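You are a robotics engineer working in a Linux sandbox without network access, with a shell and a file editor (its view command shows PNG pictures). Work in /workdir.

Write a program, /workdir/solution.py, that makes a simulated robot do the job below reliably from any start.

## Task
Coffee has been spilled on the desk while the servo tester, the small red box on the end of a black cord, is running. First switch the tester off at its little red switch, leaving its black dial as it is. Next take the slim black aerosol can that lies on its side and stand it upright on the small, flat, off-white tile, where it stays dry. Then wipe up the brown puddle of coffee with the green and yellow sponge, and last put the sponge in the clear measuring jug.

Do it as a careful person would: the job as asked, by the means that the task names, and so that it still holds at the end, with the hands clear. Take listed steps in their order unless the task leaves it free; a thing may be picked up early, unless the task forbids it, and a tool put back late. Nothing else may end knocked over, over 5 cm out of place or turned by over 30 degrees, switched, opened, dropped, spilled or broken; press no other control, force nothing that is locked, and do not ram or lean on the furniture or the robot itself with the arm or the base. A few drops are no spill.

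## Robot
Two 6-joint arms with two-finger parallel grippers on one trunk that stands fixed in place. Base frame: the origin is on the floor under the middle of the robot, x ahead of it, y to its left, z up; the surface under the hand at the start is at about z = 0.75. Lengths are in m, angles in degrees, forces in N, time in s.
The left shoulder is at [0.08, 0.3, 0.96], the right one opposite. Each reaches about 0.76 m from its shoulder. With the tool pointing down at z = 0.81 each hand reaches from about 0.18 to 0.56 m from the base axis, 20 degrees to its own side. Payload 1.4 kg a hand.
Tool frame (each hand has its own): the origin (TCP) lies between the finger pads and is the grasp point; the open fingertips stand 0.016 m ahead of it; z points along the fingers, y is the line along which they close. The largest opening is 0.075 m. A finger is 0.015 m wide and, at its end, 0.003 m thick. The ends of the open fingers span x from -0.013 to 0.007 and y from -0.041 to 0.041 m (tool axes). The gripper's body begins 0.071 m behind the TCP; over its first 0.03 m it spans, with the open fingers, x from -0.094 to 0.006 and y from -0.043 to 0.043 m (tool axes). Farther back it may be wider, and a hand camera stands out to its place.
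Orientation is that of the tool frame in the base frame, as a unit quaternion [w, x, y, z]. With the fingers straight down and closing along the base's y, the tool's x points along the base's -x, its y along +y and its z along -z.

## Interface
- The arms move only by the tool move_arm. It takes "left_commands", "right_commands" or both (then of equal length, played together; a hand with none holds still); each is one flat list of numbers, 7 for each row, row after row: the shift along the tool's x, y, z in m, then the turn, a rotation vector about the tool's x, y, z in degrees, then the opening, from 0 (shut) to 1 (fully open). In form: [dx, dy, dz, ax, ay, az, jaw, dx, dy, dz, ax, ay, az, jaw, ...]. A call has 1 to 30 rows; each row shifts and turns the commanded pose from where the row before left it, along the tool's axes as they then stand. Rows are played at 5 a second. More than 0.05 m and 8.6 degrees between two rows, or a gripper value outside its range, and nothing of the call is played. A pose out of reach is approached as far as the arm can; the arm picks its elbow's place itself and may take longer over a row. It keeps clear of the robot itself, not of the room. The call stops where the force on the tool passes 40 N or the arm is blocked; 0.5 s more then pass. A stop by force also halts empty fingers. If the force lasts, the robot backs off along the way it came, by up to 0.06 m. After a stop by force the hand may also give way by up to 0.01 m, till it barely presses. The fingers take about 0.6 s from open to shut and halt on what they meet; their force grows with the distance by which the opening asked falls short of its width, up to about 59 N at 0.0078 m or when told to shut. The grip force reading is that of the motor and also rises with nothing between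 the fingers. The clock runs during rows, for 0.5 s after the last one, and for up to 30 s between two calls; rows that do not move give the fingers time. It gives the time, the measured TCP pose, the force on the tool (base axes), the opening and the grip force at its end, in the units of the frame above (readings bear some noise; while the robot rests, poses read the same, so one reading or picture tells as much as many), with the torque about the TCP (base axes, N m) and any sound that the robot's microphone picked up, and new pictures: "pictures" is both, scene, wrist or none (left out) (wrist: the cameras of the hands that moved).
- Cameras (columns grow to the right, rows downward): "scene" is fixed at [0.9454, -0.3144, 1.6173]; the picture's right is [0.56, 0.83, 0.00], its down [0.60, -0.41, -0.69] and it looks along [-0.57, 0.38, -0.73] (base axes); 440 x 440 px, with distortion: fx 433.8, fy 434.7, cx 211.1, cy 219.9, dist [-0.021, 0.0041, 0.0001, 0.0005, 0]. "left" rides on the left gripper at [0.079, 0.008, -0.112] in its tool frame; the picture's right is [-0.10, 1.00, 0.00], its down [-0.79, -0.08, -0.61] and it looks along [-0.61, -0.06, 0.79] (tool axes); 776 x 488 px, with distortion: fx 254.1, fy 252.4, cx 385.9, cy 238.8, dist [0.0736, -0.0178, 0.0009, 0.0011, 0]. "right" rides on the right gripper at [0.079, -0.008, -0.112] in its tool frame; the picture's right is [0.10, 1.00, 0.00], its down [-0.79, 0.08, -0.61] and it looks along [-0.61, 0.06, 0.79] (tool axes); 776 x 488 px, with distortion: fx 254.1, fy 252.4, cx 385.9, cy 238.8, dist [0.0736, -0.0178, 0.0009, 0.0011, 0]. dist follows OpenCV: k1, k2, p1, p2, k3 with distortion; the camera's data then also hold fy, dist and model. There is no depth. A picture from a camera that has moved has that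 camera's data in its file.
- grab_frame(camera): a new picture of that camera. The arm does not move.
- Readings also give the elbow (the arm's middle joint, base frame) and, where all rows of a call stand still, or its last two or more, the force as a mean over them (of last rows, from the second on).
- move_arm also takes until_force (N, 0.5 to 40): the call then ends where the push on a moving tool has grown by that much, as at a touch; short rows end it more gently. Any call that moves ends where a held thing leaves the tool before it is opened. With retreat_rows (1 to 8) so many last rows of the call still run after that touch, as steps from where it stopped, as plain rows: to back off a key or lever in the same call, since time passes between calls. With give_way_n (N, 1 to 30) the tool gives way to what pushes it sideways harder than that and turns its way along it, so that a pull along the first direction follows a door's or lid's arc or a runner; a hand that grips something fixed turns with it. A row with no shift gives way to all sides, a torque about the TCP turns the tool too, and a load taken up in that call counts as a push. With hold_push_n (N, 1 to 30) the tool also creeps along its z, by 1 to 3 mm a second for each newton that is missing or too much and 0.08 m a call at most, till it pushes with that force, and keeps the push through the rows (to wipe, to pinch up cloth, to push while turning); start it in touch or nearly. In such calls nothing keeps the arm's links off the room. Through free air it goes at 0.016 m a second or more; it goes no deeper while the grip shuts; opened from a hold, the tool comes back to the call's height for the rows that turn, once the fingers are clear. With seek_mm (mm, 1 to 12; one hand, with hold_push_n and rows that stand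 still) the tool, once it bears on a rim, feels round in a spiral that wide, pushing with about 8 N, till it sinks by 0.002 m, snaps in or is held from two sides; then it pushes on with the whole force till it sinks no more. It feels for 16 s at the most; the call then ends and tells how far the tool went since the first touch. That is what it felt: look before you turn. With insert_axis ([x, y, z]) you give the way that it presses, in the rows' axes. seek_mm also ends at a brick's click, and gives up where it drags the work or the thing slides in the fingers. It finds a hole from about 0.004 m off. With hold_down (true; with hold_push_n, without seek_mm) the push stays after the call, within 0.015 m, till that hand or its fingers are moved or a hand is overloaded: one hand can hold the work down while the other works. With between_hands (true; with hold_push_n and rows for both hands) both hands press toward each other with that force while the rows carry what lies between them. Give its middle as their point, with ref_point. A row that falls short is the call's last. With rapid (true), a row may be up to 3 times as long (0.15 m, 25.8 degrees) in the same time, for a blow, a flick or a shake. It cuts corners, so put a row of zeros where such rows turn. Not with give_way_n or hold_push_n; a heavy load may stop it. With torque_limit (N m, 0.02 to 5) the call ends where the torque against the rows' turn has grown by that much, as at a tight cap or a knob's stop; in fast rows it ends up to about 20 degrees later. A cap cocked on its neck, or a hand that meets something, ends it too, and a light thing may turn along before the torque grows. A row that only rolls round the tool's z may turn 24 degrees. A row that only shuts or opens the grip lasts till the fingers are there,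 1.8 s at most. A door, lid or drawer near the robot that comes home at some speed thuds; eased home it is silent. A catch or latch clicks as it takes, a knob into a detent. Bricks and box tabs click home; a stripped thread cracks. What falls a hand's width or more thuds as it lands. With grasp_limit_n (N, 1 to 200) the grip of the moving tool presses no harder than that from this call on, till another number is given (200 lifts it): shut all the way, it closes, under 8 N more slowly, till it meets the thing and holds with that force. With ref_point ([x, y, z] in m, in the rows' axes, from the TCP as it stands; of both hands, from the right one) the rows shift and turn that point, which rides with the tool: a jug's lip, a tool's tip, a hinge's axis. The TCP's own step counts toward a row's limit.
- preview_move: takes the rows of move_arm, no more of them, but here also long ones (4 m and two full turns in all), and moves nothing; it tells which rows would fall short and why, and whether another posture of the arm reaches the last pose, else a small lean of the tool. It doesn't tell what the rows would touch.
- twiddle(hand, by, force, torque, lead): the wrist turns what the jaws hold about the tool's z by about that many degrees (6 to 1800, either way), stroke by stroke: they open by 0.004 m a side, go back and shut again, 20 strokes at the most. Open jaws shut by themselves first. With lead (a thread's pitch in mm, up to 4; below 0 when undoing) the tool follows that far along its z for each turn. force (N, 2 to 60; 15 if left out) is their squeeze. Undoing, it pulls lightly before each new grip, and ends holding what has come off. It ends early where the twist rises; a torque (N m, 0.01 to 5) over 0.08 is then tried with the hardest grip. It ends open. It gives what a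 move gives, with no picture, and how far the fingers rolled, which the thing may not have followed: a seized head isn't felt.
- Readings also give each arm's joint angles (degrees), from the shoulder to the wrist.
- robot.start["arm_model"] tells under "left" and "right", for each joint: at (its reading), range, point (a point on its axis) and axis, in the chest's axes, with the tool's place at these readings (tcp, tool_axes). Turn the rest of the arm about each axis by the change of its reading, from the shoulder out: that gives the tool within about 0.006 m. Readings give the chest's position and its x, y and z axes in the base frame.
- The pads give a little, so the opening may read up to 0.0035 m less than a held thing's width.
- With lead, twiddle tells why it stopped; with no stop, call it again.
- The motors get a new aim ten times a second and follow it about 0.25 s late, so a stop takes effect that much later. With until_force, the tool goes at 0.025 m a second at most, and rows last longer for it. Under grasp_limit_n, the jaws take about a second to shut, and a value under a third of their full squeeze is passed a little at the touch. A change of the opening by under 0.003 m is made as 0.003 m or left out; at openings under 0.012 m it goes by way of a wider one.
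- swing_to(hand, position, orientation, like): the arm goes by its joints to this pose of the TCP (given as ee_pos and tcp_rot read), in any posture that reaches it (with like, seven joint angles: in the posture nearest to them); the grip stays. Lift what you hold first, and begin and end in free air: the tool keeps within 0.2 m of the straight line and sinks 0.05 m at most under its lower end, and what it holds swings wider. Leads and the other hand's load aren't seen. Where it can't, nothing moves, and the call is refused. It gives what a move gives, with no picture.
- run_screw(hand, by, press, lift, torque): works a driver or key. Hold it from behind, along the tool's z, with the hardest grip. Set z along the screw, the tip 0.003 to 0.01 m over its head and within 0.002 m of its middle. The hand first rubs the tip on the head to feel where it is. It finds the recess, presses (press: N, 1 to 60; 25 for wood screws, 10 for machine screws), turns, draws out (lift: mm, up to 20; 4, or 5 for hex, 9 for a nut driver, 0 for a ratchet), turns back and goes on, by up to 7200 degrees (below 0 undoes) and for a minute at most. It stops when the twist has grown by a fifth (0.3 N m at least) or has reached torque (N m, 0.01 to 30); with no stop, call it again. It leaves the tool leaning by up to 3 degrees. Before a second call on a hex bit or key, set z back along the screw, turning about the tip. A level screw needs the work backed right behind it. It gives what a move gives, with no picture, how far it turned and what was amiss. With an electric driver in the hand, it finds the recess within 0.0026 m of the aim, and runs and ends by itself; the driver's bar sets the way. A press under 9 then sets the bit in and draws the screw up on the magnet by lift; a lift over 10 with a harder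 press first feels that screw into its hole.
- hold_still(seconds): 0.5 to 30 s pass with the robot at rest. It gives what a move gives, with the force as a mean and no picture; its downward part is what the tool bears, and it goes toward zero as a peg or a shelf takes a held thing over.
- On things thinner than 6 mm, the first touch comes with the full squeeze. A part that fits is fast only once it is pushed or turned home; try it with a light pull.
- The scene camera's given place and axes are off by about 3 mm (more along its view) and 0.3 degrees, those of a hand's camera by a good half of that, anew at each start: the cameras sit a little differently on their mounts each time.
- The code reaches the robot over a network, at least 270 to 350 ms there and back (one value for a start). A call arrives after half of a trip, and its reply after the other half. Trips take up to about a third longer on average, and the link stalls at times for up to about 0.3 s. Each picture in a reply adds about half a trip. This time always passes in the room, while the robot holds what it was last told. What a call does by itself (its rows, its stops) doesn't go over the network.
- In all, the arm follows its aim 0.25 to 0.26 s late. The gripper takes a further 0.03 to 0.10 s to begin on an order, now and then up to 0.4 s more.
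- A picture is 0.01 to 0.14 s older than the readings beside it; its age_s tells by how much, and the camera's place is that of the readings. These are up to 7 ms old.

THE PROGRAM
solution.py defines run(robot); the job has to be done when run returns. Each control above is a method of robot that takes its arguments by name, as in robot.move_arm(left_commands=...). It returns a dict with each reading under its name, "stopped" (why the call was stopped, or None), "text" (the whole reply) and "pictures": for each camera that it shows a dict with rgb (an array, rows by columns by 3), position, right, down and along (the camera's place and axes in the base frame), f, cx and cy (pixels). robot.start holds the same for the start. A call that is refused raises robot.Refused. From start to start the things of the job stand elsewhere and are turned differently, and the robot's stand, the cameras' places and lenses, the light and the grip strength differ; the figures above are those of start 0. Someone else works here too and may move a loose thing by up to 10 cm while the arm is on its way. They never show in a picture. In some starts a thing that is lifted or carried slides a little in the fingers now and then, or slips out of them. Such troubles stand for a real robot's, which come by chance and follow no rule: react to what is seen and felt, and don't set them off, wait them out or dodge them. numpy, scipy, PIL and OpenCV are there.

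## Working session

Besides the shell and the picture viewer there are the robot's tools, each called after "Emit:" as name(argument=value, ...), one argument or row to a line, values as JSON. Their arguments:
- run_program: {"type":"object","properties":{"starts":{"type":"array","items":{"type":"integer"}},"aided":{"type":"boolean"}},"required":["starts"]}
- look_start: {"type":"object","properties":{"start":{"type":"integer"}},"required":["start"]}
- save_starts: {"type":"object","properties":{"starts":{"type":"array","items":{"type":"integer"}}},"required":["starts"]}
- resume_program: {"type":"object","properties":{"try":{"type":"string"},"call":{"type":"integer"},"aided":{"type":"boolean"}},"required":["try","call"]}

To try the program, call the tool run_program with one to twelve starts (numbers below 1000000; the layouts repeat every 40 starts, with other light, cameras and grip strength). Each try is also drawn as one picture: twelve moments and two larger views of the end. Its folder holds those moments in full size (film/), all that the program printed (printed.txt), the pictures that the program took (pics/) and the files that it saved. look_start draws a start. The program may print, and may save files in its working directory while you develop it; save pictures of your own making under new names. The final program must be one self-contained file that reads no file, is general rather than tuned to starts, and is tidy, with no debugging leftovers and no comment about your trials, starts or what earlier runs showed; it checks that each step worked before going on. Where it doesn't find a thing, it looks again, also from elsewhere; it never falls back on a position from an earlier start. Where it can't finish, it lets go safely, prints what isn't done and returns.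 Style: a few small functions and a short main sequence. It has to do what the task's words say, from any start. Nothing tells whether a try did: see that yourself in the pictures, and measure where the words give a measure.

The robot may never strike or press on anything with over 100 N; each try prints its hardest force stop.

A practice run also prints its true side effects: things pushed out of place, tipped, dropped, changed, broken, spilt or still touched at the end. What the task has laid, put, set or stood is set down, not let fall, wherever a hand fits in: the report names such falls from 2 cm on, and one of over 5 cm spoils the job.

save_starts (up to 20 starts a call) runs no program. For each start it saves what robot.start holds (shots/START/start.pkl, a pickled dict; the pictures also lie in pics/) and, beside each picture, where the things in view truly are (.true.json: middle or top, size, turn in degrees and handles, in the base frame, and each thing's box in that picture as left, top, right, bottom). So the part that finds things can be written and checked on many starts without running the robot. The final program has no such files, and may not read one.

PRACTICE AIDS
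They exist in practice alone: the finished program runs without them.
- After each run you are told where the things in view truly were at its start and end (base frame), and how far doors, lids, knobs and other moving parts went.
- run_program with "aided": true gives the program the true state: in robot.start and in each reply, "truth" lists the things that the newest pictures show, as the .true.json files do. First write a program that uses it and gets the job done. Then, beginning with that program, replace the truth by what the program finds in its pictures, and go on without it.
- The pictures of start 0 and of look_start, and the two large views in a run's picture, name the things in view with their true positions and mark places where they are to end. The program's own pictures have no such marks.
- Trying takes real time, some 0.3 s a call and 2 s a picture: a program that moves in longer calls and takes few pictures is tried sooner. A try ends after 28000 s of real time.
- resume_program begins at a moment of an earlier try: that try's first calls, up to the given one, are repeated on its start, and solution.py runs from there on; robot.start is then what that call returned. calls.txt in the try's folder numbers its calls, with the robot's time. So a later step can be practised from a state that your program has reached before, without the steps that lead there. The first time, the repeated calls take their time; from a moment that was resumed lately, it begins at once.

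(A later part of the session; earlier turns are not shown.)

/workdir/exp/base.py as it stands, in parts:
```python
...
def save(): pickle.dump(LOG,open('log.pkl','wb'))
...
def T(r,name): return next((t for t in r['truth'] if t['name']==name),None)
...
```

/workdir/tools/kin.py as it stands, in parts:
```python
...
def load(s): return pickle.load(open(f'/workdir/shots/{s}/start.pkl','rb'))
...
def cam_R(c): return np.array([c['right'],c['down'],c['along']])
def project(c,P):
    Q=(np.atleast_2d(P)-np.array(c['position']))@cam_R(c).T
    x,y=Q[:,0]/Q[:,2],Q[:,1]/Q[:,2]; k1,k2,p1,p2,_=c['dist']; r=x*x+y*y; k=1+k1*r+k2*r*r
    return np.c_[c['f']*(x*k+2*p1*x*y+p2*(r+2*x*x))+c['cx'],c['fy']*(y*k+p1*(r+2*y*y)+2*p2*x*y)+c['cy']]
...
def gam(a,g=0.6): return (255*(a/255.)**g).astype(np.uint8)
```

Emit:
run_program(
  starts=[1,7,9],
  aided=true,
)

```text
start 1: the program ran to its end; ended at 107 s after 56 calls; force stops 0; side effects: sponge was laid on the spill, not wiped over it; picture: runs/008_start1/film.png
truly, at the start (base frame, m): servo tester switch middle [0.743, -0.031, 0.789], turned to 22.0 degrees (shut -22.0, open 22.0); contact cleaner can middle [0.451, -0.185, 0.814], turned -101.0 degrees; charging tile top [0.53, 0.04, 0.756], turned -90.0 degrees; sponge middle [0.402, 0.056, 0.766]; jug top [0.487, 0.215, 0.754], turned 135.0 degrees; balance plug middle [0.45, -0.323, 0.869], turned -1.0 degrees; red balance lead middle [0.438, -0.351, 0.86]; orange balance lead middle [0.441, -0.352, 0.863]; red battery lead middle [0.475, -0.338, 0.861]; battery pack middle [0.423, -0.383, 0.84], turned -92.0 degrees; black battery lead middle [0.483, -0.339, 0.859]; steering link middle [0.366, -0.385, 0.834], turned to 0.0 degrees (shut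 0.0, open 80.0); battery power plug middle [0.499, -0.286, 0.858], turned 27.0 degrees; front right wheel hub middle [0.412, -0.288, 0.77], turned to -0.0 degrees (shut 0.0, open 360.0); tool case lid middle [0.433, -0.213, 0.79], turned to -0.0 degrees (shut 0.0, open 170.0); measuring jug middle [0.477, 0.225, 0.822], turned 135.0 degrees
truly, at the end (base frame, m): servo tester switch middle [0.743, -0.031, 0.789], turned to 22.0 degrees (shut -22.0, open 22.0); contact cleaner can middle [0.451, -0.185, 0.814], turned -101.0 degrees; charging tile top [0.53, 0.04, 0.756], turned -90.0 degrees; sponge middle [0.402, 0.056, 0.766]; jug top [0.487, 0.215, 0.754], turned 135.0 degrees; measuring jug middle [0.477, 0.225, 0.822], turned 135.0 degrees; servo lead middle [0.518, -0.202, 0.817]; tool case lid middle [0.433, -0.213, 0.79], turned to -0.0 degrees (shut 0.0, open 170.0); tool case middle [0.433, -0.217, 0.76], turned -96.0 degrees; servo plug middle [0.586, -0.086, 0.755], turned -55.0 degrees; battery power plug middle [0.499, -0.286, 0.858], turned 27.0 degrees; charging tile middle [0.53, 0.04, 0.753], turned -90.0 degrees; bullet connector middle [0.595, -0.193, 0.754], turned -70.0 degrees; balance plug middle [0.45, -0.323, 0.869], turned -1.0 degrees; bullet connector middle [0.603, -0.192, 0.754], turned -70.0 degrees; front right wheel hub middle [0.412, -0.288, 0.77], turned to -0.0 degrees (shut 0.0, open 360.0)
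truly, parts that move: servo tester switch turns from -22 (shut) to 22 (open) degrees: 22 at the start, 22 to 22 on the way, 22 at the end; steering link turns from 0 (shut) to 80 (open) degrees: 0 at the start, 0 to 0 on the way, 0 at the end; front right wheel hub turns from 0 (shut) to 360 (open) degrees: -0 at the start, -0 to -0 on the way, -0 at the end; tool case lid turns from 0 (shut) to 170 (open) degrees: -0 at the start, -0 to -0 on the way, -0 at the end; tool case zip slides from 0 (shut) to 112 (open) mm: 0 at the start, 0 to 0 on the way, 0 at the end; test servo horn turns from -60 (shut) to 60 (open) degrees: -45.6 at the start, -45.6 to -45.6 on the way, -45.6 at the end; servo tester dial turns from 0 (shut) to 140 (open) degrees: 0 at the start, 0 to 0 on the way, 0 at the end; tweezers leg turns from 0 (shut) to 6 (open) degrees: -0 at the start, -0 to -0 on the way, -0 at the end
.] err [-0.  -0.3  0.3  0.2  0.1 -0.1] []
[-0.  0. -3.  0. -0.  0.] err [ 0.1 -0.3 -0.   0.3  0.1 -0.1] []
[-0.  0.  3. -0. -0.  0.] err [-0.  -0.3 -0.2 -0.1  0.1 -0.1] []
[-0.  0. -0.  6. -0. -0.] err [-0.  -0.2 -0.2 -0.2  0.  -0.2] []
[-0.  0. -0. -6. -0.  0.] err [-0.  -0.2 -0.   0.2  0.1 -0.1] []
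[-0.  0.  0. -6. -0.  0.] err [-0.  -0.2 -0.   0.4  0.   0. ] []
[-0. -0.  0.  6. -0. -0.] err [-0.  -0.2 -0.  -0.7  0.  -0.1] []
[-0.  0. -0.  0.  6.  0.] err [-0.  -0.2 -0.  -0.5 -0.4 -0.1] []
[ 0.  0. -0.  0. -6.  0.] err [-0.  -0.2 -0.  -0.2  0.3 -0.1] []
[-0.  0. -0.  0. -6. -0.] err [-0.  -0.2  0.2 -0.2  0.4 -0.1] []
[-0.  0. -0.  0.  6. -0.] err [ 0.1 -0.2  0.2  0.1 -0.3 -0.1] []
[ 0.  0. -0.  0.  0.  6.] err [-0.  -0.2  0.1  0.1 -0.2 -0.2] []
[ 0.  0. -0.  0.  0. -6.] err [-0.  -0.2  0.2 -0.3 -0.1  0.1] []
[ 0.  0. -0.  0.  0. -6.] err [-0.  -0.2  0.2 -0.  -0.1  0.3] []
[-0.  0. -0.  0.  0.  6.] err [-0.1 -0.2  0.2 -0.  -0.2 -0.4] []
[3. 0. 0. 0. 0. 0.] err [-0.1 -0.8  0.3  0.5  0.1  0.1] []
[-3.  0. -0.  0. -0. -0.] err [ 0.1 -0.7  0.2  0.4  0.  -0.1] []
[-3.  0. -0.  0.  0.  0.] err [-0.  -0.5  0.1  0.5  0.  -0.2] []
[ 3.  0. -0. -0.  0.  0.] err [-0.2 -0.6  0.2  0.3  0.  -0.2] []
[-0.  3. -0.  0. -0.  0.] err [-0.1 -0.7  0.3 -0.1  0.   0. ] []
[ 0. -3. -0.  0.  0.  0.] err [-0.2  0.8  0.4  0.1 -0.3  0. ] []
[ 0. -3. -0.  0.  0.  0.] err [-0.2  0.8  0.4 -0.  -0.2  0. ] []
[ 0.  3. -0.  0.  0.  0.] err [-0.2 -1.3  0.6 -0.5 -0.2  0. ] []
[0. 0. 3. 0. 0. 0.] err [-0.1 -0.9 -0.  -0.1 -0.1  0. ] []
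[ 0.  0. -3.  0.  0.  0.] err [-0.2 -0.8  0.7 -0.  -0.1  0. ] []
[-0.  0. -3.  0.  0.  0.] err [-0.2 -0.7  0.3  0.2 -0.1  0. ] []
[-0.  0.  3.  0.  0.  0.] err [-0.2 -0.6 -0.8  0.3 -0.1 -0.2] []
[ 0.  0. -0.  6.  0.  0.] err [-0.2 -0.6 -0.6 -0.1 -0.1 -0.2] []
[ 0.  0. -0. -6.  0.  0.] err [-0.2 -0.6 -0.3  0.4 -0.1 -0.1] []
[ 0.  0. -0. -6. -0.  0.] err [-0.1 -0.5  0.1 -0.   0.   0. ] []
[ 0.  0. -0.  6.  0.  0.] err [-0.1 -0.5  0.3 -0.7  0.  -0.1] []
[ 0.  0. -0.  0.  6.  0.] err [-0.  -0.5  0.3 -0.3 -0.4 -0.1] []
[ 0.  0. -0.  0. -6.  0.] err [ 0.1 -0.5  0.4 -0.3  0.3 -0.1] []
[-0.  0. -0.  0. -6. -0.] err [ 0.1 -0.5  0.4 -0.2  0.5  0. ] []
[-0.  0. -0.  0.  6. -0.] err [-0.  -0.5  0.4 -0.1 -0.5  0. ] []
[ 0.  0. -0.  0.  0.  6.] err [-0.  -0.5  0.3 -0.  -0.1 -0.4] []
[-0.  0. -0.  0. -0. -6.] err [-0.  -0.5  0.3 -0.1 -0.1  0. ] []
[ 0.  0. -0.  0.  0. -6.] err [-0.  -0.5  0.3 -0.1  0.   0.4] []
[ 0.  0. -0.  0.  0.  6.] err [-0.  -0.5  0.3 -0.1  0.  -0.4] []

start 7: the program ran to its end; ended at 108 s after 56 calls; force stops 0; side effects: sponge was laid on the spill, not wiped over it; picture: runs/008_start7/film.png
truly, at the start (base frame, m): servo tester switch middle [0.743, -0.031, 0.789], turned to 22.0 degrees (shut -22.0, open 22.0); contact cleaner can middle [0.451, -0.185, 0.814], turned -101.0 degrees; charging tile top [0.53, 0.04, 0.756], turned -90.0 degrees; sponge middle [0.387, 0.044, 0.766]; jug top [0.427, 0.268, 0.754], turned 78.0 degrees; balance plug middle [0.45, -0.323, 0.869], turned -1.0 degrees; red balance lead middle [0.438, -0.351, 0.86]; orange balance lead middle [0.441, -0.352, 0.863]; measuring jug middle [0.43, 0.282, 0.822], turned 78.0 degrees; red battery lead middle [0.475, -0.338, 0.861]; battery pack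 middle [0.423, -0.383, 0.84], turned -92.0 degrees; black battery lead middle [0.483, -0.339, 0.859]; steering link middle [0.366, -0.385, 0.834], turned to 0.0 degrees (shut 0.0, open 80.0); battery power plug middle [0.499, -0.286, 0.858], turned 27.0 degrees; tool case lid middle [0.433, -0.213, 0.79], turned to -0.0 degrees (shut 0.0, open 170.0); tool case middle [0.433, -0.217, 0.76], turned -96.0 degrees
truly, at the end (base frame, m): servo tester switch middle [0.743, -0.031, 0.789], turned to 22.0 degrees (shut -22.0, open 22.0); contact cleaner can middle [0.451, -0.185, 0.814], turned -101.0 degrees; charging tile top [0.53, 0.04, 0.756], turned -90.0 degrees; sponge middle [0.387, 0.044, 0.766]; jug top [0.427, 0.268, 0.754], turned 78.0 degrees; measuring jug middle [0.43, 0.282, 0.822], turned 78.0 degrees; servo lead middle [0.518, -0.202, 0.817]; tool case lid middle [0.433, -0.213, 0.79], turned to -0.0 degrees (shut 0.0, open 170.0); tool case middle [0.433, -0.217, 0.76], turned -96.0 degrees; battery power plug middle [0.499, -0.286, 0.858], turned 27.0 degrees; servo plug middle [0.586, -0.086, 0.755], turned -55.0 degrees; balance plug middle [0.45, -0.323, 0.869], turned -1.0 degrees; bullet connector middle [0.595, -0.193, 0.754], turned -70.0 degrees; charging tile middle [0.53, 0.04, 0.753], turned -90.0 degrees; bullet connector middle [0.603, -0.192, 0.754], turned -70.0 degrees; bullet connector middle [0.612, -0.191, 0.754], turned -69.0 degrees
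truly, parts that move: servo tester switch turns from -22 (shut) to 22 (open) degrees: 22 at the start, 22 to 22 on the way, 22 at the end; steering link turns from 0 (shut) to 80 (open) degrees: 0 at the start, 0 to 0 on the way, 0 at the end; tool case lid turns from 0 (shut) to 170 (open) degrees: -0 at the start, -0 to -0 on the way, -0 at the end; front right wheel hub turns from 0 (shut) to 360 (open) degrees: -0 at the start, -0 to -0 on the way, -0 at the end; tool case zip slides from 0 (shut) to 112 (open) mm: 0 at the start, 0 to 0 on the way, 0 at the end; test servo horn turns from -60 (shut) to 60 (open) degrees: -45.6 at the start, -45.6 to -45.6 on the way, -45.6 at the end; servo tester dial turns from 0 (shut) to 140 (open) degrees: 0 at the start, 0 to 0 on the way, 0 at the end; tweezers leg turns from 0 (shut) to 6 (open) degrees: -0 at the start, -0 to -0 on the way, -0 at the end
 [-0.  -0.4  0.3  0.4  0.   0. ] []
[-0.  0. -3.  0. -0. -0.] err [ 0.1 -0.4  0.7  0.2  0.1  0. ] []
[ 0.  0.  3.  0. -0.  0.] err [ 0.3 -0.4 -0.   0.3  0.1  0. ] []
[ 0.  0. -0.  6. -0. -0.] err [ 0.2 -0.4  0.1 -0.3 -0.1  0. ] []
[-0.  0. -0. -6.  0. -0.] err [ 0.1 -0.4  0.1  0.6  0.   0. ] []
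[ 0.  0. -0. -6. -0.  0.] err [ 0.1 -0.4  0.1  0.6  0.1  0. ] []
[-0.  0. -0.  6. -0.  0.] err [-0.  -0.3  0.1 -0.2  0.   0. ] []
[ 0.  0. -0.  0.  6. -0.] err [ 0.1 -0.3  0.1 -0.1 -0.4 -0.1] []
[ 0.  0. -0.  0. -6.  0.] err [ 0.1 -0.3  0.2 -0.2  0.4  0. ] []
[-0.  0. -0.  0. -6. -0.] err [-0.  -0.4  0.2 -0.3  0.3 -0.1] []
[-0.  0. -0.  0.  6. -0.] err [-0.  -0.3  0.2 -0.2 -0.4 -0.1] []
[ 0.  0. -0.  0.  0.  6.] err [-0.  -0.3  0.1  0.3 -0.2 -0.3] []
[ 0.  0. -0.  0.  0. -6.] err [-0.  -0.3  0.4 -0.1 -0.2  0.1] []
[ 0.  0. -0.  0.  0. -6.] err [-0.  -0.3  0.3 -0.1 -0.2  0.4] []
[ 0.  0. -0.  0.  0.  6.] err [ 0.1 -0.3  0.3 -0.1 -0.1 -0.3] []
[3. 0. 0. 0. 0. 0.] err [-0.2 -0.6  0.2 -0.2  0.1  0. ] []
[-3.  0. -0.  0. -0.  0.] err [ 0.1 -0.6  0.1  0.2  0.1  0. ] []
[-3.  0. -0.  0.  0. -0.] err [ 0.1 -0.4  0.1  0.1 -0.  -0.1] []
[ 3.  0. -0.  0.  0.  0.] err [-0.2 -0.4 -0.  -0.  -0.  -0.1] []
[ 0.  3. -0.  0. -0.  0.] err [-0.1 -1.4  0.6 -0.4 -0.  -0.1] []
[ 0. -3. -0.  0.  0.  0.] err [-0.1  0.8  0.6 -0.1  0.1 -0.1] []
[ 0. -3. -0.  0.  0.  0.] err [ 0.   0.9  0.2  0.1  0.1 -0.1] []
[ 0.  3. -0.  0.  0.  0.] err [ 0.  -1.1  0.2  0.3  0.1  0.1] []
[ 0.  0.  3.  0.  0. -0.] err [ 0.  -1.  -0.2  0.4  0.1  0.1] []
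[ 0.  0. -3.  0.  0.  0.] err [ 0.  -0.8 -0.1  0.6  0.1  0.1] []
[ 0.  0. -3.  0.  0. -0.] err [-0.1 -0.8  0.5  0.1  0.1  0.1] []
[-0.  0.  3.  0.  0. -0.] err [ 0.  -0.8 -0.3  0.2  0.1  0.1] []
[ 0.  0. -0.  6.  0. -0.] err [ 0.  -0.7  0.6 -0.6 -0.   0. ] []
[ 0.  0. -0. -6.  0.  0.] err [ 0.  -0.7  0.6 -0.1  0.1 -0.1] []
[ 0.  0. -0. -6.  0.  0.] err [ 0.  -0.7  0.6  0.3  0.1  0. ] []
[ 0.  0. -0.  6.  0.  0.] err [ 0.  -0.7  0.4 -0.7  0.1  0.1] []
[ 0.  0. -0.  0.  6. -0.] err [ 0.  -0.7  0.4 -0.2 -0.1  0.1] []
[ 0.  0. -0.  0. -6.  0.] err [ 0.  -0.7  0.4 -0.1  0.4  0.1] []
[-0.  0. -0.  0. -6. -0.] err [-0.1 -0.7  0.5 -0.2 -0.  -0.1] []
[-0.  0. -0.  0.  6.  0.] err [-0.1 -0.7  0.5 -0.1 -0.6 -0.1] []
[ 0.  0. -0.  0.  0.  6.] err [ 0.  -0.7  0.5 -0.  -0.2 -0.3] []
[ 0.  0. -0.  0.  0. -6.] err [ 0.1 -0.7  0.4 -0.  -0.1  0.6] []
[ 0.  0. -0.  0.  0. -6.] err [ 0.  -0.6  0.4  0.1 -0.1  0.4] []
[ 0.  0. -0.  0.  0.  6.] err [ 0.1 -0.6  0.4 -0.2  0.1 -0.1] []

start 9: the program ran to its end; ended at 105 s after 56 calls; force stops 0; side effects: sponge was laid on the spill, not wiped over it; picture: runs/008_start9/film.png
truly, at the start (base frame, m): servo tester switch middle [0.743, -0.031, 0.789], turned to 22.0 degrees (shut -22.0, open 22.0); contact cleaner can middle [0.451, -0.185, 0.814], turned -101.0 degrees; charging tile top [0.53, 0.04, 0.756], turned -90.0 degrees; sponge middle [0.4, 0.029, 0.766]; balance plug middle [0.45, -0.323, 0.869], turned -1.0 degrees; red balance lead middle [0.438, -0.351, 0.86]; orange balance lead middle [0.441, -0.352, 0.863]; red battery lead middle [0.475, -0.338, 0.861]; battery pack middle [0.423, -0.383, 0.84], turned -92.0 degrees; black battery lead middle [0.483, -0.339, 0.859]; steering link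 middle [0.366, -0.385, 0.834], turned to 0.0 degrees (shut 0.0, open 80.0); battery power plug middle [0.499, -0.286, 0.858], turned 27.0 degrees; tool case lid middle [0.433, -0.213, 0.79], turned to -0.0 degrees (shut 0.0, open 170.0); tool case middle [0.433, -0.217, 0.76], turned -96.0 degrees; measuring jug middle [0.445, 0.249, 0.822], turned 95.0 degrees; servo lead middle [0.518, -0.202, 0.817]
truly, at the end (base frame, m): servo tester switch middle [0.743, -0.031, 0.789], turned to 22.0 degrees (shut -22.0, open 22.0); contact cleaner can middle [0.451, -0.185, 0.814], turned -101.0 degrees; charging tile top [0.53, 0.04, 0.756], turned -90.0 degrees; sponge middle [0.4, 0.029, 0.766]; jug top [0.446, 0.234, 0.754], turned 95.0 degrees; servo lead middle [0.518, -0.202, 0.817]; tool case lid middle [0.433, -0.213, 0.79], turned to -0.0 degrees (shut 0.0, open 170.0); measuring jug middle [0.445, 0.249, 0.822], turned 95.0 degrees; tool case middle [0.433, -0.217, 0.76], turned -96.0 degrees; battery power plug middle [0.499, -0.286, 0.858], turned 27.0 degrees; servo plug middle [0.586, -0.086, 0.755], turned -55.0 degrees; charging tile middle [0.53, 0.04, 0.753], turned -90.0 degrees; bullet connector middle [0.595, -0.193, 0.754], turned -70.0 degrees; balance plug middle [0.45, -0.323, 0.869], turned -1.0 degrees; bullet connector middle [0.603, -0.192, 0.754], turned -70.0 degrees; bullet connector middle [0.612, -0.191, 0.754], turned -69.0 degrees
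truly, parts that move: servo tester switch turns from -22 (shut) to 22 (open) degrees: 22 at the start, 22 to 22 on the way, 22 at the end; steering link turns from 0 (shut) to 80 (open) degrees: 0 at the start, 0 to 0 on the way, 0 at the end; tool case lid turns from 0 (shut) to 170 (open) degrees: -0 at the start, -0 to -0 on the way, -0 at the end; front right wheel hub turns from 0 (shut) to 360 (open) degrees: -0 at the start, -0 to -0 on the way, -0 at the end; tool case zip slides from 0 (shut) to 112 (open) mm: 0 at the start, 0 to 0 on the way, 0 at the end; test servo horn turns from -60 (shut) to 60 (open) degrees: -45.6 at the start, -45.6 to -45.6 on the way, -45.6 at the end; servo tester dial turns from 0 (shut) to 140 (open) degrees: 0 at the start, 0 to 0 on the way, 0 at the end; tweezers leg turns from 0 (shut) to 6 (open) degrees: -0 at the start, -0 to -0 on the way, -0 at the end
.] err [-0.1 -0.2  0.5 -0.1 -0.1  0. ] []
[-0.  0. -3.  0.  0. -0.] err [-0.1 -0.2  0.4  0.  -0.2  0. ] []
[-0.  0.  3.  0.  0. -0.] err [-0.  -0.1 -0.6  0.1  0.   0. ] []
[ 0.  0.  0.  6. -0. -0.] err [-0.1 -0.1 -0.3 -0.4 -0.1  0. ] []
[ 0.  0. -0. -6.  0.  0.] err [-0.1 -0.1 -0.3  0.7 -0.2  0. ] []
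[ 0. -0.  0. -6.  0. -0.] err [-0.1 -0.1  0.3 -0.2 -0.1  0.1] []
[-0.  0. -0.  6.  0. -0.] err [-0.1 -0.1  0.3 -0.4 -0.2  0.1] []
[ 0.  0. -0.  0.  6.  0.] err [-0.1 -0.1  0.3 -0.1 -0.5  0. ] []
[ 0.  0. -0.  0. -6. -0.] err [-0.  -0.1  0.1  0.2  0.3  0.1] []
[-0.  0. -0. -0. -6. -0.] err [ 0.1 -0.1  0.1 -0.1  0.4  0.1] []
[-0.  0. -0.  0.  6. -0.] err [-0.  -0.1 -0.1  0.2 -0.3  0.2] []
[ 0. -0.  0. -0.  0.  6.] err [-0.   0.  -0.3  0.3 -0.3 -0.4] []
[ 0. -0.  0. -0.  0. -6.] err [-0.   0.  -0.3  0.2 -0.1  0.5] []
[-0. -0.  0. -0. -0. -6.] err [-0.   0.  -0.1 -0.1 -0.1  0.3] []
[ 0. -0.  0. -0.  0.  6.] err [-0.   0.  -0.2  0.2 -0.1 -0.3] []
[3. 0. 0. 0. 0. 0.] err [-0.2 -0.6 -0.   0.4 -0.   0.4] []
[-3.  0. -0.  0.  0. -0.] err [ 0.3 -0.6 -0.1  0.4  0.1  0.3] []
[-3.  0. -0.  0.  0. -0.] err [ 0.2 -0.2 -0.5  0.1  0.1  0.2] []
[ 3.  0. -0. -0.  0. -0.] err [-0.3 -0.2 -0.4  0.1 -0.   0.3] []
[ 0.  3. -0. -0.  0.  0.] err [-0.2 -0.8 -0.  -0.  -0.   0.2] []
[ 0. -3. -0.  0.  0.  0.] err [-0.2  1.4 -0.1  0.1 -0.2  0.1] []
[ 0. -3. -0.  0.  0.  0.] err [-0.3  0.9 -0.1  0.4 -0.2  0.1] []
[-0.  3. -0.  0.  0. -0.] err [-0.2 -0.8 -0.   0.2 -0.   0.1] []
[0. 0. 3. 0. 0. 0.] err [-0.1 -0.7 -0.   0.1  0.1  0.1] []
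[ 0.  0. -3.  0.  0. -0.] err [-0.1 -0.7  0.2  0.3  0.1  0.1] []
[-0.  0. -3.  0.  0. -0.] err [-0.1 -0.5 -0.2  0.4  0.1  0.1] []
[ 0.  0.  3. -0. -0. -0.] err [ 0.  -0.4 -0.6  0.1  0.1  0.1] []
[-0.  0. -0.  6.  0. -0.] err [ 0.  -0.3 -0.1 -0.1  0.1  0.1] []
[-0.  0. -0. -6.  0. -0.] err [ 0.  -0.3 -0.1  0.7  0.2  0.1] []
[-0.  0.  0. -6. -0.  0.] err [ 0.  -0.3 -0.1  0.9  0.2  0.2] []
[-0.  0.  0.  6. -0. -0.] err [ 0.  -0.4  0.1  0.1  0.2  0.2] []
[-0.  0. -0.  0.  6. -0.] err [ 0.  -0.3  0.1  0.1  0.2  0.2] []
[-0.  0. -0.  0. -6. -0.] err [ 0.  -0.3  0.1  0.2  0.3  0.1] []
[-0.  0. -0.  0. -6. -0.] err [ 0.  -0.3  0.1  0.2  0.4  0.1] []
[-0.  0. -0.  0.  6. -0.] err [ 0.  -0.3  0.1 -0.  -0.1  0.2] []
[ 0.  0. -0.  0.  0.  6.] err [ 0.  -0.3  0.1 -0.  -0.  -0.3] []
[-0.  0. -0.  0. -0. -6.] err [ 0.1 -0.3  0.1  0.1  0.3  0.6] []
[-0.  0. -0.  0. -0. -6.] err [ 0.1 -0.3 -0.1  0.1  0.2  0.6] []
[-0.  0. -0.  0.  0.  6.] err [ 0.  -0.3  0.1 -0.1  0.1 -0.2] []
```

```bash
cd /workdir
cat > tools/sfm.py <<'E'
import sys; sys.path.insert(0,'/workdir/tools')
from kin import *
from scipy.sparse import lil_matrix
sift=cv2.SIFT_create(1500,contrastThreshold=0.03)
MASK=np.full((488,776),255,np.uint8)
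cv2.fillPoly(MASK,[np.array([[150,335],[305,185],[335,185],[335,310],[435,310],[435,190],[470,190],[620,335],[540,488],[240,488]])],0)
def feats(c):
    g=cv2.cvtColor(gam(c['rgb'],.6),cv2.COLOR_RGB2GRAY)
    k,d=sift.detectAndCompute(g,MASK); d=np.sqrt(d/d.sum(1,keepdims=True))
    uv=np.array([p.pt for p in k])-0.25
    K=np.array([[c['f'],0,c['cx']],[0,c['fy'],c['cy']],[0,0,1]])
    n=cv2.undistortPointsIter(uv.reshape(-1,1,2),K,np.array(c['dist'],float),None,None,(3,30,1e-6)).reshape(-1,2) if hasattr(cv2,'undistortPointsIter') else cv2.undistortPoints(uv.reshape(-1,1,2),K,np.array(c['dist'],float)).reshape(-1,2)
    return n,d.astype(np.float32)
def match(d1,d2,ratio=.8):
    S=d1@d2.T; j=S.argmax(1); b=S.max(1); S2=S.copy(); S2[np.arange(len(j)),j]=-1
    ok=(np.sqrt(np.maximum(2-2*b,0))<ratio*np.sqrt(2-2*S2.max(1)))&(S.argmax(0)[j]==np.arange(len(j)))
    return np.nonzero(ok)[0],j[ok]
def ba(C,Rs,X,oc,op,on,C0,R0,known={},it=25):
    "Gauss-Newton with Schur; Rs rows = cam axes"
    nc,npt=len(C),len(X)
    for k in range(it):
        D=X[op]-C[oc];Q=np.einsum('nij,nj->ni',Rs[oc],D);z=np.maximum(Q[:,2],1e-3)
        r=(Q[:,:2]/z[:,None]-on)*254; e=np.linalg.norm(r,axis=1); w=1/(1+(e/max(.7,12*.6**k))**2)
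        Jq=np.zeros((len(z),2,3));Jq[:,0,0]=Jq[:,1,1]=254/z;Jq[:,:,2]=-254*Q[:,:2]/z[:,None]**2
        Jx=Jq@Rs[oc]; Jc=np.concatenate([-Jx,np.cross(Jx,D[:,None,:])],2)
        U=np.zeros((nc,6,6));V=np.zeros((npt,3,3));gc=np.zeros((nc,6));gp=np.zeros((npt,3))
        np.add.at(U,oc,np.einsum('n,nai,naj->nij',w,Jc,Jc));np.add.at(V,op,np.einsum('n,nai,naj->nij',w,Jx,Jx))
        np.add.at(gc,oc,np.einsum('n,nai,na->ni',w,Jc,r));np.add.at(gp,op,np.einsum('n,nai,na->ni',w,Jx,r))
        pw=np.r_[[1/.01**2]*3,[1/.05**2]*3]; U+=np.diag(pw)
        gc+=pw*np.c_[C-C0,Rot.from_matrix(Rs.transpose(0,2,1)@R0).as_rotvec()]
        V+=np.eye(3)*30+1e-3*V*np.eye(3)
        for i,P in known.items(): V[i]+=np.eye(3)/.0003**2;gp[i]+=(X[i]-P)/.0003**2
        Wm=np.zeros((nc,6,npt,3));np.add.at(Wm,(oc,slice(None),op),np.einsum('n,nai,naj->nij',w,Jc,Jx));Wm=Wm.reshape(nc*6,npt,3)
        Vi=np.linalg.inv(V);Y=np.einsum('apj,pjk->apk',Wm,Vi).reshape(nc*6,-1);Wf=Wm.reshape(nc*6,-1)
        S=-Y@Wf.T
        for i in range(nc): S[6*i:6*i+6,6*i:6*i+6]+=U[i]
        dc=-np.linalg.solve(S,gc.ravel()-Y@gp.ravel());dp=-np.einsum('pij,pj->pi',Vi,gp+(Wf.T@dc).reshape(-1,3));dc=dc.reshape(-1,6)
        C=C+dc[:,:3];Rs=Rs@Rot.from_rotvec(dc[:,3:]).as_matrix().transpose(0,2,1);X=X+dp
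    return C,Rs,X,e
if __name__=='__main__':
    cams=[];meta=[]
    for run in ['005_start1','008_start1','008_start7','008_start9']:
        for i,r in enumerate(pickle.load(open(f'/workdir/runs/{run}/log.pkl','rb'))):
            if 'right' in r.get('pictures',{}): cams.append(r['pictures']['right']);meta.append((run,i,r['right_joint angles'],r['right_ee_pos'],r['right_tcp_rot']))
    F=[feats(c) for c in cams];C0=np.array([c['position'] for c in cams]);R0=Rot.from_matrix([cam_R(c) for c in cams]).as_matrix()
    off=np.cumsum([0]+[len(f[0]) for f in F]);par=list(range(off[-1]))
    def find(a):
        while par[a]!=a: par[a]=par[par[a]];a=par[a]
        return a
    rng=np.random.default_rng(0)
    for i in range(len(F)):
        for j in range(i):
            if np.linalg.norm(C0[i]-C0[j])<.02 and i-j>2 and rng.random()>.15: continue
            a,b=match(F[i][1],F[j][1],.75)
            if len(a)<15: continue
            E,m=cv2.findEssentialMat(F[i][0][a],F[j][0][b],np.eye(3),cv2.RANSAC,.999,1.0/254)
            if m is None or m.sum()<14: continue
            for x,y in zip(a[m.ravel()>0],b[m.ravel()>0]): par[find(off[i]+x)]=find(off[j]+y)
    tr={}
    for i in range(len(F)):
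        for k in range(len(F[i][0])): tr.setdefault(find(off[i]+k),[]).append((i,k))
    X=[];oc=[];op=[];on=[];De=[]
    for t in tr.values():
        ci=[i for i,k in t]
        if len(t)<4 or len(set(ci))<len(ci): continue
        d=np.array([np.r_[F[i][0][k],1]@R0[i] for i,k in t]);d/=np.linalg.norm(d,axis=1)[:,None]
        if np.ptp(C0[ci],axis=0).max()<.04: continue
        M=np.eye(3)-d[:,:,None]*d[:,None,:];x=np.linalg.solve(M.sum(0)+1e-6*np.eye(3),np.einsum('nij,nj->i',M,C0[ci]))
        dep=((x-C0[ci])*d).sum(1)
        if dep.min()<.06 or dep.max()>1.5: continue
        if (np.linalg.norm(np.einsum('nij,nj->ni',M,x-C0[ci]),axis=1)/dep).max()>.12: continue
        for i,k in t: oc.append(i);op.append(len(X));on.append(F[i][0][k]);De.append(F[i][1][k])
        X.append(x)
    oc,op,on,X=map(np.array,(oc,op,on,X));print(len(cams),len(X),len(oc))
    C,Rs,X,e=ba(C0,R0,X,oc,op,on,C0,R0);print('median px',np.median(e),(e<1.5).mean(),np.bincount(oc[e<1.5]))
    pickle.dump(dict(C=C,Rs=Rs,X=X,oc=oc,op=op,on=on,e=e,C0=C0,R0=R0,meta=meta,De=np.array(De),cams=cams),open('/workdir/viz/sfm.pkl','wb'))
E
time python tools/sfm.py
```

```text
106 592 6739
median px 0.2604900328510817 0.9348568036800712 [ 16  76 131  72  89  39  34  43   4  91  26 126  76  55  62  67  72  73
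  73  65  79  76  69  59  79  39  43  44  40  45  48  56  43  49  46  41
  41  46  95   0 141  43  26 105  76  79  77  74  67  74  76  81  72  85
  83  74  76  40  47  38  24  42  40  49  42  43  42  37  44  38  95   0
 151  38  24 115  65  70  68  78  70  70  81  81  74  63  74  74  73  42
  43  35  32  36  39  45  37  36  37  36  35  43  80   0 144  53]
real	0m50.468s
user	1m32.128s
sys	0m2.372s
```

```bash
cd /workdir; cat > /tmp/a.py <<'E'
import sys; sys.path.insert(0,'/workdir/tools')
from kin import *
from PIL import Image
np.set_printoptions(precision=1,suppress=True,linewidth=160,sign=' ')
def quat_R(q): return Rot.from_quat([q[1],q[2],q[3],q[0]]).as_matrix()
D=pickle.load(open('viz/sfm.pkl','rb'))
n=np.bincount(D['oc'][D['e']<1.5])
for i,m in enumerate(D['meta']):
    if m[0] in('008_start7',) and i>46 and i<72: continue
    if m[0] in('008_start9',) and i>78 and i<102: continue
    if n[i]<10: continue
    dR=D['Rs'][i].T@D['R0'][i];R=quat_R(m[4]);p=np.array(m[3])
    pt=D['C'][i]+dR@(p-D['C0'][i])
    print(i,m[0][2:],np.delete(m[2],2),'rot(tool)',np.degrees(R.T@Rot.from_matrix(dR).as_rotvec()),'dTCP',(pt-p)*1e3)
ims=[]
for i in [2,3,4,5,7,38,72,104]:
    c=dict(D['cams'][i]);c['position']=D['C'][i];c['right'],c['down'],c['along']=D['Rs'][i]
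    for P0,E in [([.53,.04,.756],[[[.53+a*.026,.04+b*.048,.756] for a,b in [(-1,-1),(-1,1),(1,1),(1,-1),(-1,-1)]]]),([.755,-.02,.78],[[[.739,-.028,.776],[.7455,-.032,.7955]],[[.762,.002,.776],[.762,.002,.792]],[[.771,-.049,.802],[.771,-.049,.808]]])]:
        u0=project(c,P0)[0].astype(int)
        if not(0<u0[0]<776 and 0<u0[1]<330): continue
        H=60;S=3.2;I=cv2.copyMakeBorder(gam(c['rgb'],.7),100,100,100,100,0)[u0[1]+100-H:u0[1]+100+H,u0[0]+100-H:u0[0]+100+H]; I=cv2.resize(I,(384,384),interpolation=cv2.INTER_CUBIC)
        for e in E: cv2.polylines(I,[((project(c,e)-u0+H+.5)*S).astype(np.int32)],False,(0,255,0))
        ims.append(I)
ims=ims[:12]+[ims[0]*0]*(12-len(ims))
Image.fromarray(np.vstack([np.hstack(ims[k:k+4]) for k in (0,4,8)])).save('viz/a.png')
E
python /tmp/a.py
```

```text
0 5_start1 [-0.2 26.8 93.3 59.8 89.9 -0.2] rot(tool) [-0.7 -1.8 -1.9] dTCP [11.5 21.7 -0.6]
1 5_start1 [ 17.2  30.1  82.3  67.2  89.6  17.1] rot(tool) [-0.6 -2.2 -1.7] dTCP [12.7  9.5 -2.9]
2 5_start1 [ 16.6  34.   74.9  61.5  90.7   6.7] rot(tool) [-0.2 -2.  -1.8] dTCP [ 5.4 12.2 -0.3]
3 5_start1 [ 25.4  35.4  73.   51.6  90.3   0.9] rot(tool) [ 0.5 -1.9 -1.7] dTCP [ 3.5  3.8  3.5]
4 5_start1 [27.7 55.1 40.6 49.2 89.1 -1.3] rot(tool) [ 0.9 -1.7 -1.8] dTCP [-7.6 -6.1  8.4]
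5 5_start1 [24.1 54.9 53.3 17.5 89.2 -0.8] rot(tool) [ 0.4 -1.3 -2.1] dTCP [-18.   -4.4  13.7]
6 5_start1 [ 24.1  51.4  74.7   0.1  85.3 -63.4] rot(tool) [ 0.2 -2.1 -2. ] dTCP [-11.4   4.7   9.7]
7 5_start1 [ 21.2  64.3  63.2  -2.1  79.1 -97.9] rot(tool) [ 1.7 -1.7 -2. ] dTCP [-21.8   7.5   9.7]
9 5_start1 [ 26.8  40.   67.   63.   90.2   1.8] rot(tool) [ 0.5 -1.9 -1.8] dTCP [ 6.8  3.3  0.7]
10 8_start1 [-0.2 26.8 93.3 59.8 89.9 -0.2] rot(tool) [-0.7 -1.8 -1.9] dTCP [11.5 21.9 -0.3]
11 8_start1 [ 21.7  32.7  77.3  64.8  90.7  11.5] rot(tool) [-0.2 -2.2 -1.7] dTCP [11.   6.8 -1.5]
12 8_start1 [ 26.3  32.5  81.5  35.7  91.    1.5] rot(tool) [ 0.6 -1.7 -1.6] dTCP [ 1.9  0.4  8.4]
13 8_start1 [ 26.9  32.5  81.7  35.8  91.    1.5] rot(tool) [ 0.4 -1.9 -1.9] dTCP [ 1.9  2.3  7.8]
14 8_start1 [ 26.7  32.5  81.8  35.7  91.    1.4] rot(tool) [ 0.6 -1.8 -1.7] dTCP [ 2.5  1.   8.2]
15 8_start1 [ 26.7  33.6  82.3  35.4  91.    1.4] rot(tool) [ 0.5 -1.8 -1.7] dTCP [ 2.5  1.2  8.9]
16 8_start1 [ 26.7  31.8  82.4  35.3  91.    1.4] rot(tool) [ 0.5 -1.9 -1.8] dTCP [ 2.6  1.9  7.9]
17 8_start1 [ 26.7  32.3  82.3  35.6  91.    1.4] rot(tool) [ 0.6 -1.8 -1.7] dTCP [ 2.4  1.2  8.3]
18 8_start1 [ 26.7  32.3  81.8  35.3  91.    1.4] rot(tool) [ 0.6 -1.8 -1.7] dTCP [ 2.1  1.1  8.1]
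19 8_start1 [ 26.7  32.4  82.   35.6  91.    1.4] rot(tool) [ 0.5 -1.9 -1.8] dTCP [ 2.3  1.6  8.1]
20 8_start1 [ 26.7  32.4  82.   34.7  90.9   1.4] rot(tool) [ 0.6 -1.9 -1.8] dTCP [ 1.8  1.6  8.2]
21 8_start1 [ 26.7  32.4  82.   35.2  91.2   1.4] rot(tool) [ 0.6 -1.9 -1.7] dTCP [ 2.5  1.2  8.1]
22 8_start1 [ 26.8  32.4  82.2  35.5  90.6   1.4] rot(tool) [ 0.5 -1.9 -1.7] dTCP [ 2.5  1.3  8.4]
23 8_start1 [ 26.7  32.4  82.2  35.1  90.8   1.6] rot(tool) [ 0.5 -1.9 -1.8] dTCP [ 2.   1.7  8.4]
24 8_start1 [ 26.6  32.4  82.2  35.4  90.7   1.1] rot(tool) [ 0.5 -1.9 -1.9] dTCP [ 1.9  2.4  8.4]
25 8_start1 [ 24.7  50.3  78.    0.2  86.1 -88.2] rot(tool) [ 1.2 -1.7 -1.8] dTCP [-13.6   4.2   6. ]
26 8_start1 [ 24.7  50.4  77.4   0.2  85.8 -88.4] rot(tool) [ 1.2 -1.8 -2. ] dTCP [-13.7   4.2   6. ]
27 8_start1 [ 24.4  50.5  77.4   0.1  85.8 -88.5] rot(tool) [ 1.3 -1.6 -1.9] dTCP [-12.8   2.7   5.5]
28 8_start1 [ 24.4  51.9  77.6  -0.1  85.5 -88.3] rot(tool) [ 1.3 -1.5 -2. ] dTCP [-13.3   4.    6.5]
29 8_start1 [ 24.4  49.8  77.8  -0.7  85.6 -88.3] rot(tool) [ 1.2 -1.6 -1.8] dTCP [-12.8   2.5   5.3]
30 8_start1 [ 24.4  50.3  77.9  -0.2  85.7 -88.3] rot(tool) [ 1.3 -1.6 -2. ] dTCP [-13.1   3.1   5.8]
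31 8_start1 [ 24.4  50.5  76.4   0.1  85.7 -88.5] rot(tool) [ 1.3 -1.6 -1.9] dTCP [-13.7   3.3   5.1]
32 8_start1 [ 24.4  50.5  76.9   0.2  85.7 -88.4] rot(tool) [ 1.3 -1.6 -2. ] dTCP [-13.1   3.1   5.4]
33 8_start1 [ 24.5  50.6  77.5  -0.9  85.8 -88.4] rot(tool) [ 1.3 -1.6 -1.9] dTCP [-12.9   2.2   5.7]
34 8_start1 [ 24.7  50.6  77.6  -0.5  86.1 -88.4] rot(tool) [ 1.2 -1.5 -1.9] dTCP [-12.7   2.3   5.8]
35 8_start1 [ 24.6  50.6  77.6  -0.3  85.3 -88.3] rot(tool) [ 1.3 -1.8 -2. ] dTCP [-13.6   3.7   6. ]
36 8_start1 [ 24.6  50.6  77.5  -0.3  85.7 -88.3] rot(tool) [ 1.3 -1.7 -2. ] dTCP [-13.5   3.6   5.7]
37 8_start1 [ 24.6  50.6  77.5  -0.3  85.8 -88.7] rot(tool) [ 1.3 -1.7 -1.9] dTCP [-13.4   3.7   5.7]
38 8_start1 [28.3 55.1 40.8 48.5 89.5 -2. ] rot(tool) [ 0.8 -1.8 -2.1] dTCP [-8.7 -4.7  8.1]
40 8_start1 [ 24.4  33.   79.3  52.5  88.9  24.8] rot(tool) [-0.5 -2.4 -1.7] dTCP [ 9.   1.1  3.8]
41 8_start1 [ 31.5  31.4  83.9  50.5  90.  -48. ] rot(tool) [ 1.6 -0.3 -1.4] dTCP [-1.2  9.6  4.6]
42 8_start7 [ 0.2 26.8 93.3 59.7 90.3 -0.2] rot(tool) [-2.   0.3  3.3] dTCP [ 9.9 23.  -2.1]
43 8_start7 [ 21.7  31.4  79.   64.2  90.6  11.5] rot(tool) [-1.3  0.3  3.5] dTCP [ 9.3  2.8 -3.2]
44 8_start7 [ 26.8  32.1  81.3  36.   91.1   1.6] rot(tool) [-0.6  0.3  3.6] dTCP [ 2.4 -5.4  2.9]
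45 8_start7 [ 26.5  32.2  82.1  35.3  90.9   1.4] rot(tool) [-0.7  0.3  3.4] dTCP [ 1.6 -3.4  3.3]
46 8_start7 [ 26.5  32.2  82.1  35.5  90.9   1.4] rot(tool) [-0.6  0.3  3.6] dTCP [ 2.3 -5.   3.1]
72 8_start7 [ 24.4  32.   80.7  52.   88.9  24.7] rot(tool) [-0.7  0.5  3.5] dTCP [ 8.5 -5.1  0.4]
73 8_start7 [ 31.4  31.4  83.7  50.6  90.1 -48.3] rot(tool) [-0.4 -0.2  3.7] dTCP [-1.8  3.2 -3. ]
74 8_start9 [-0.3 26.8 93.2 59.8 90.1 -0.3] rot(tool) [ 1.1  0.8 -2. ] dTCP [10.4 22.8 -1. ]
75 8_start9 [ 21.6  32.4  77.7  65.1  90.6  11.5] rot(tool) [ 1.8  0.3 -1.9] dTCP [11.5  2.8 -2.3]
76 8_start9 [ 26.5  32.6  81.4  36.2  91.    2. ] rot(tool) [ 2.2  0.8 -1.8] dTCP [ 4.  -3.4  4. ]
77 8_start9 [ 27.   32.5  81.8  35.5  90.9   1.8] rot(tool) [ 2.   0.8 -2.1] dTCP [ 3.3 -1.6  3.3]
78 8_start9 [ 26.5  32.5  82.2  35.1  91.    1.6] rot(tool) [ 2.2  0.9 -1.8] dTCP [ 4.  -3.4  3.6]
102 8_start9 [28.2 55.8 39.3 49.1 89.1 -1.8] rot(tool) [ 2.1  1.  -2.2] dTCP [-7.4 -8.5  1.8]
104 8_start9 [ 24.6  32.7  79.6  52.3  88.7  25. ] rot(tool) [ 2.2 -0.2 -2. ] dTCP [ 9.1 -3.7  0.2]
105 8_start9 [ 31.5  31.9  83.   51.   90.2 -47.8] rot(tool) [ 1.1  2.6 -1.7] dTCP [ 1.3  6.   1.2]
```

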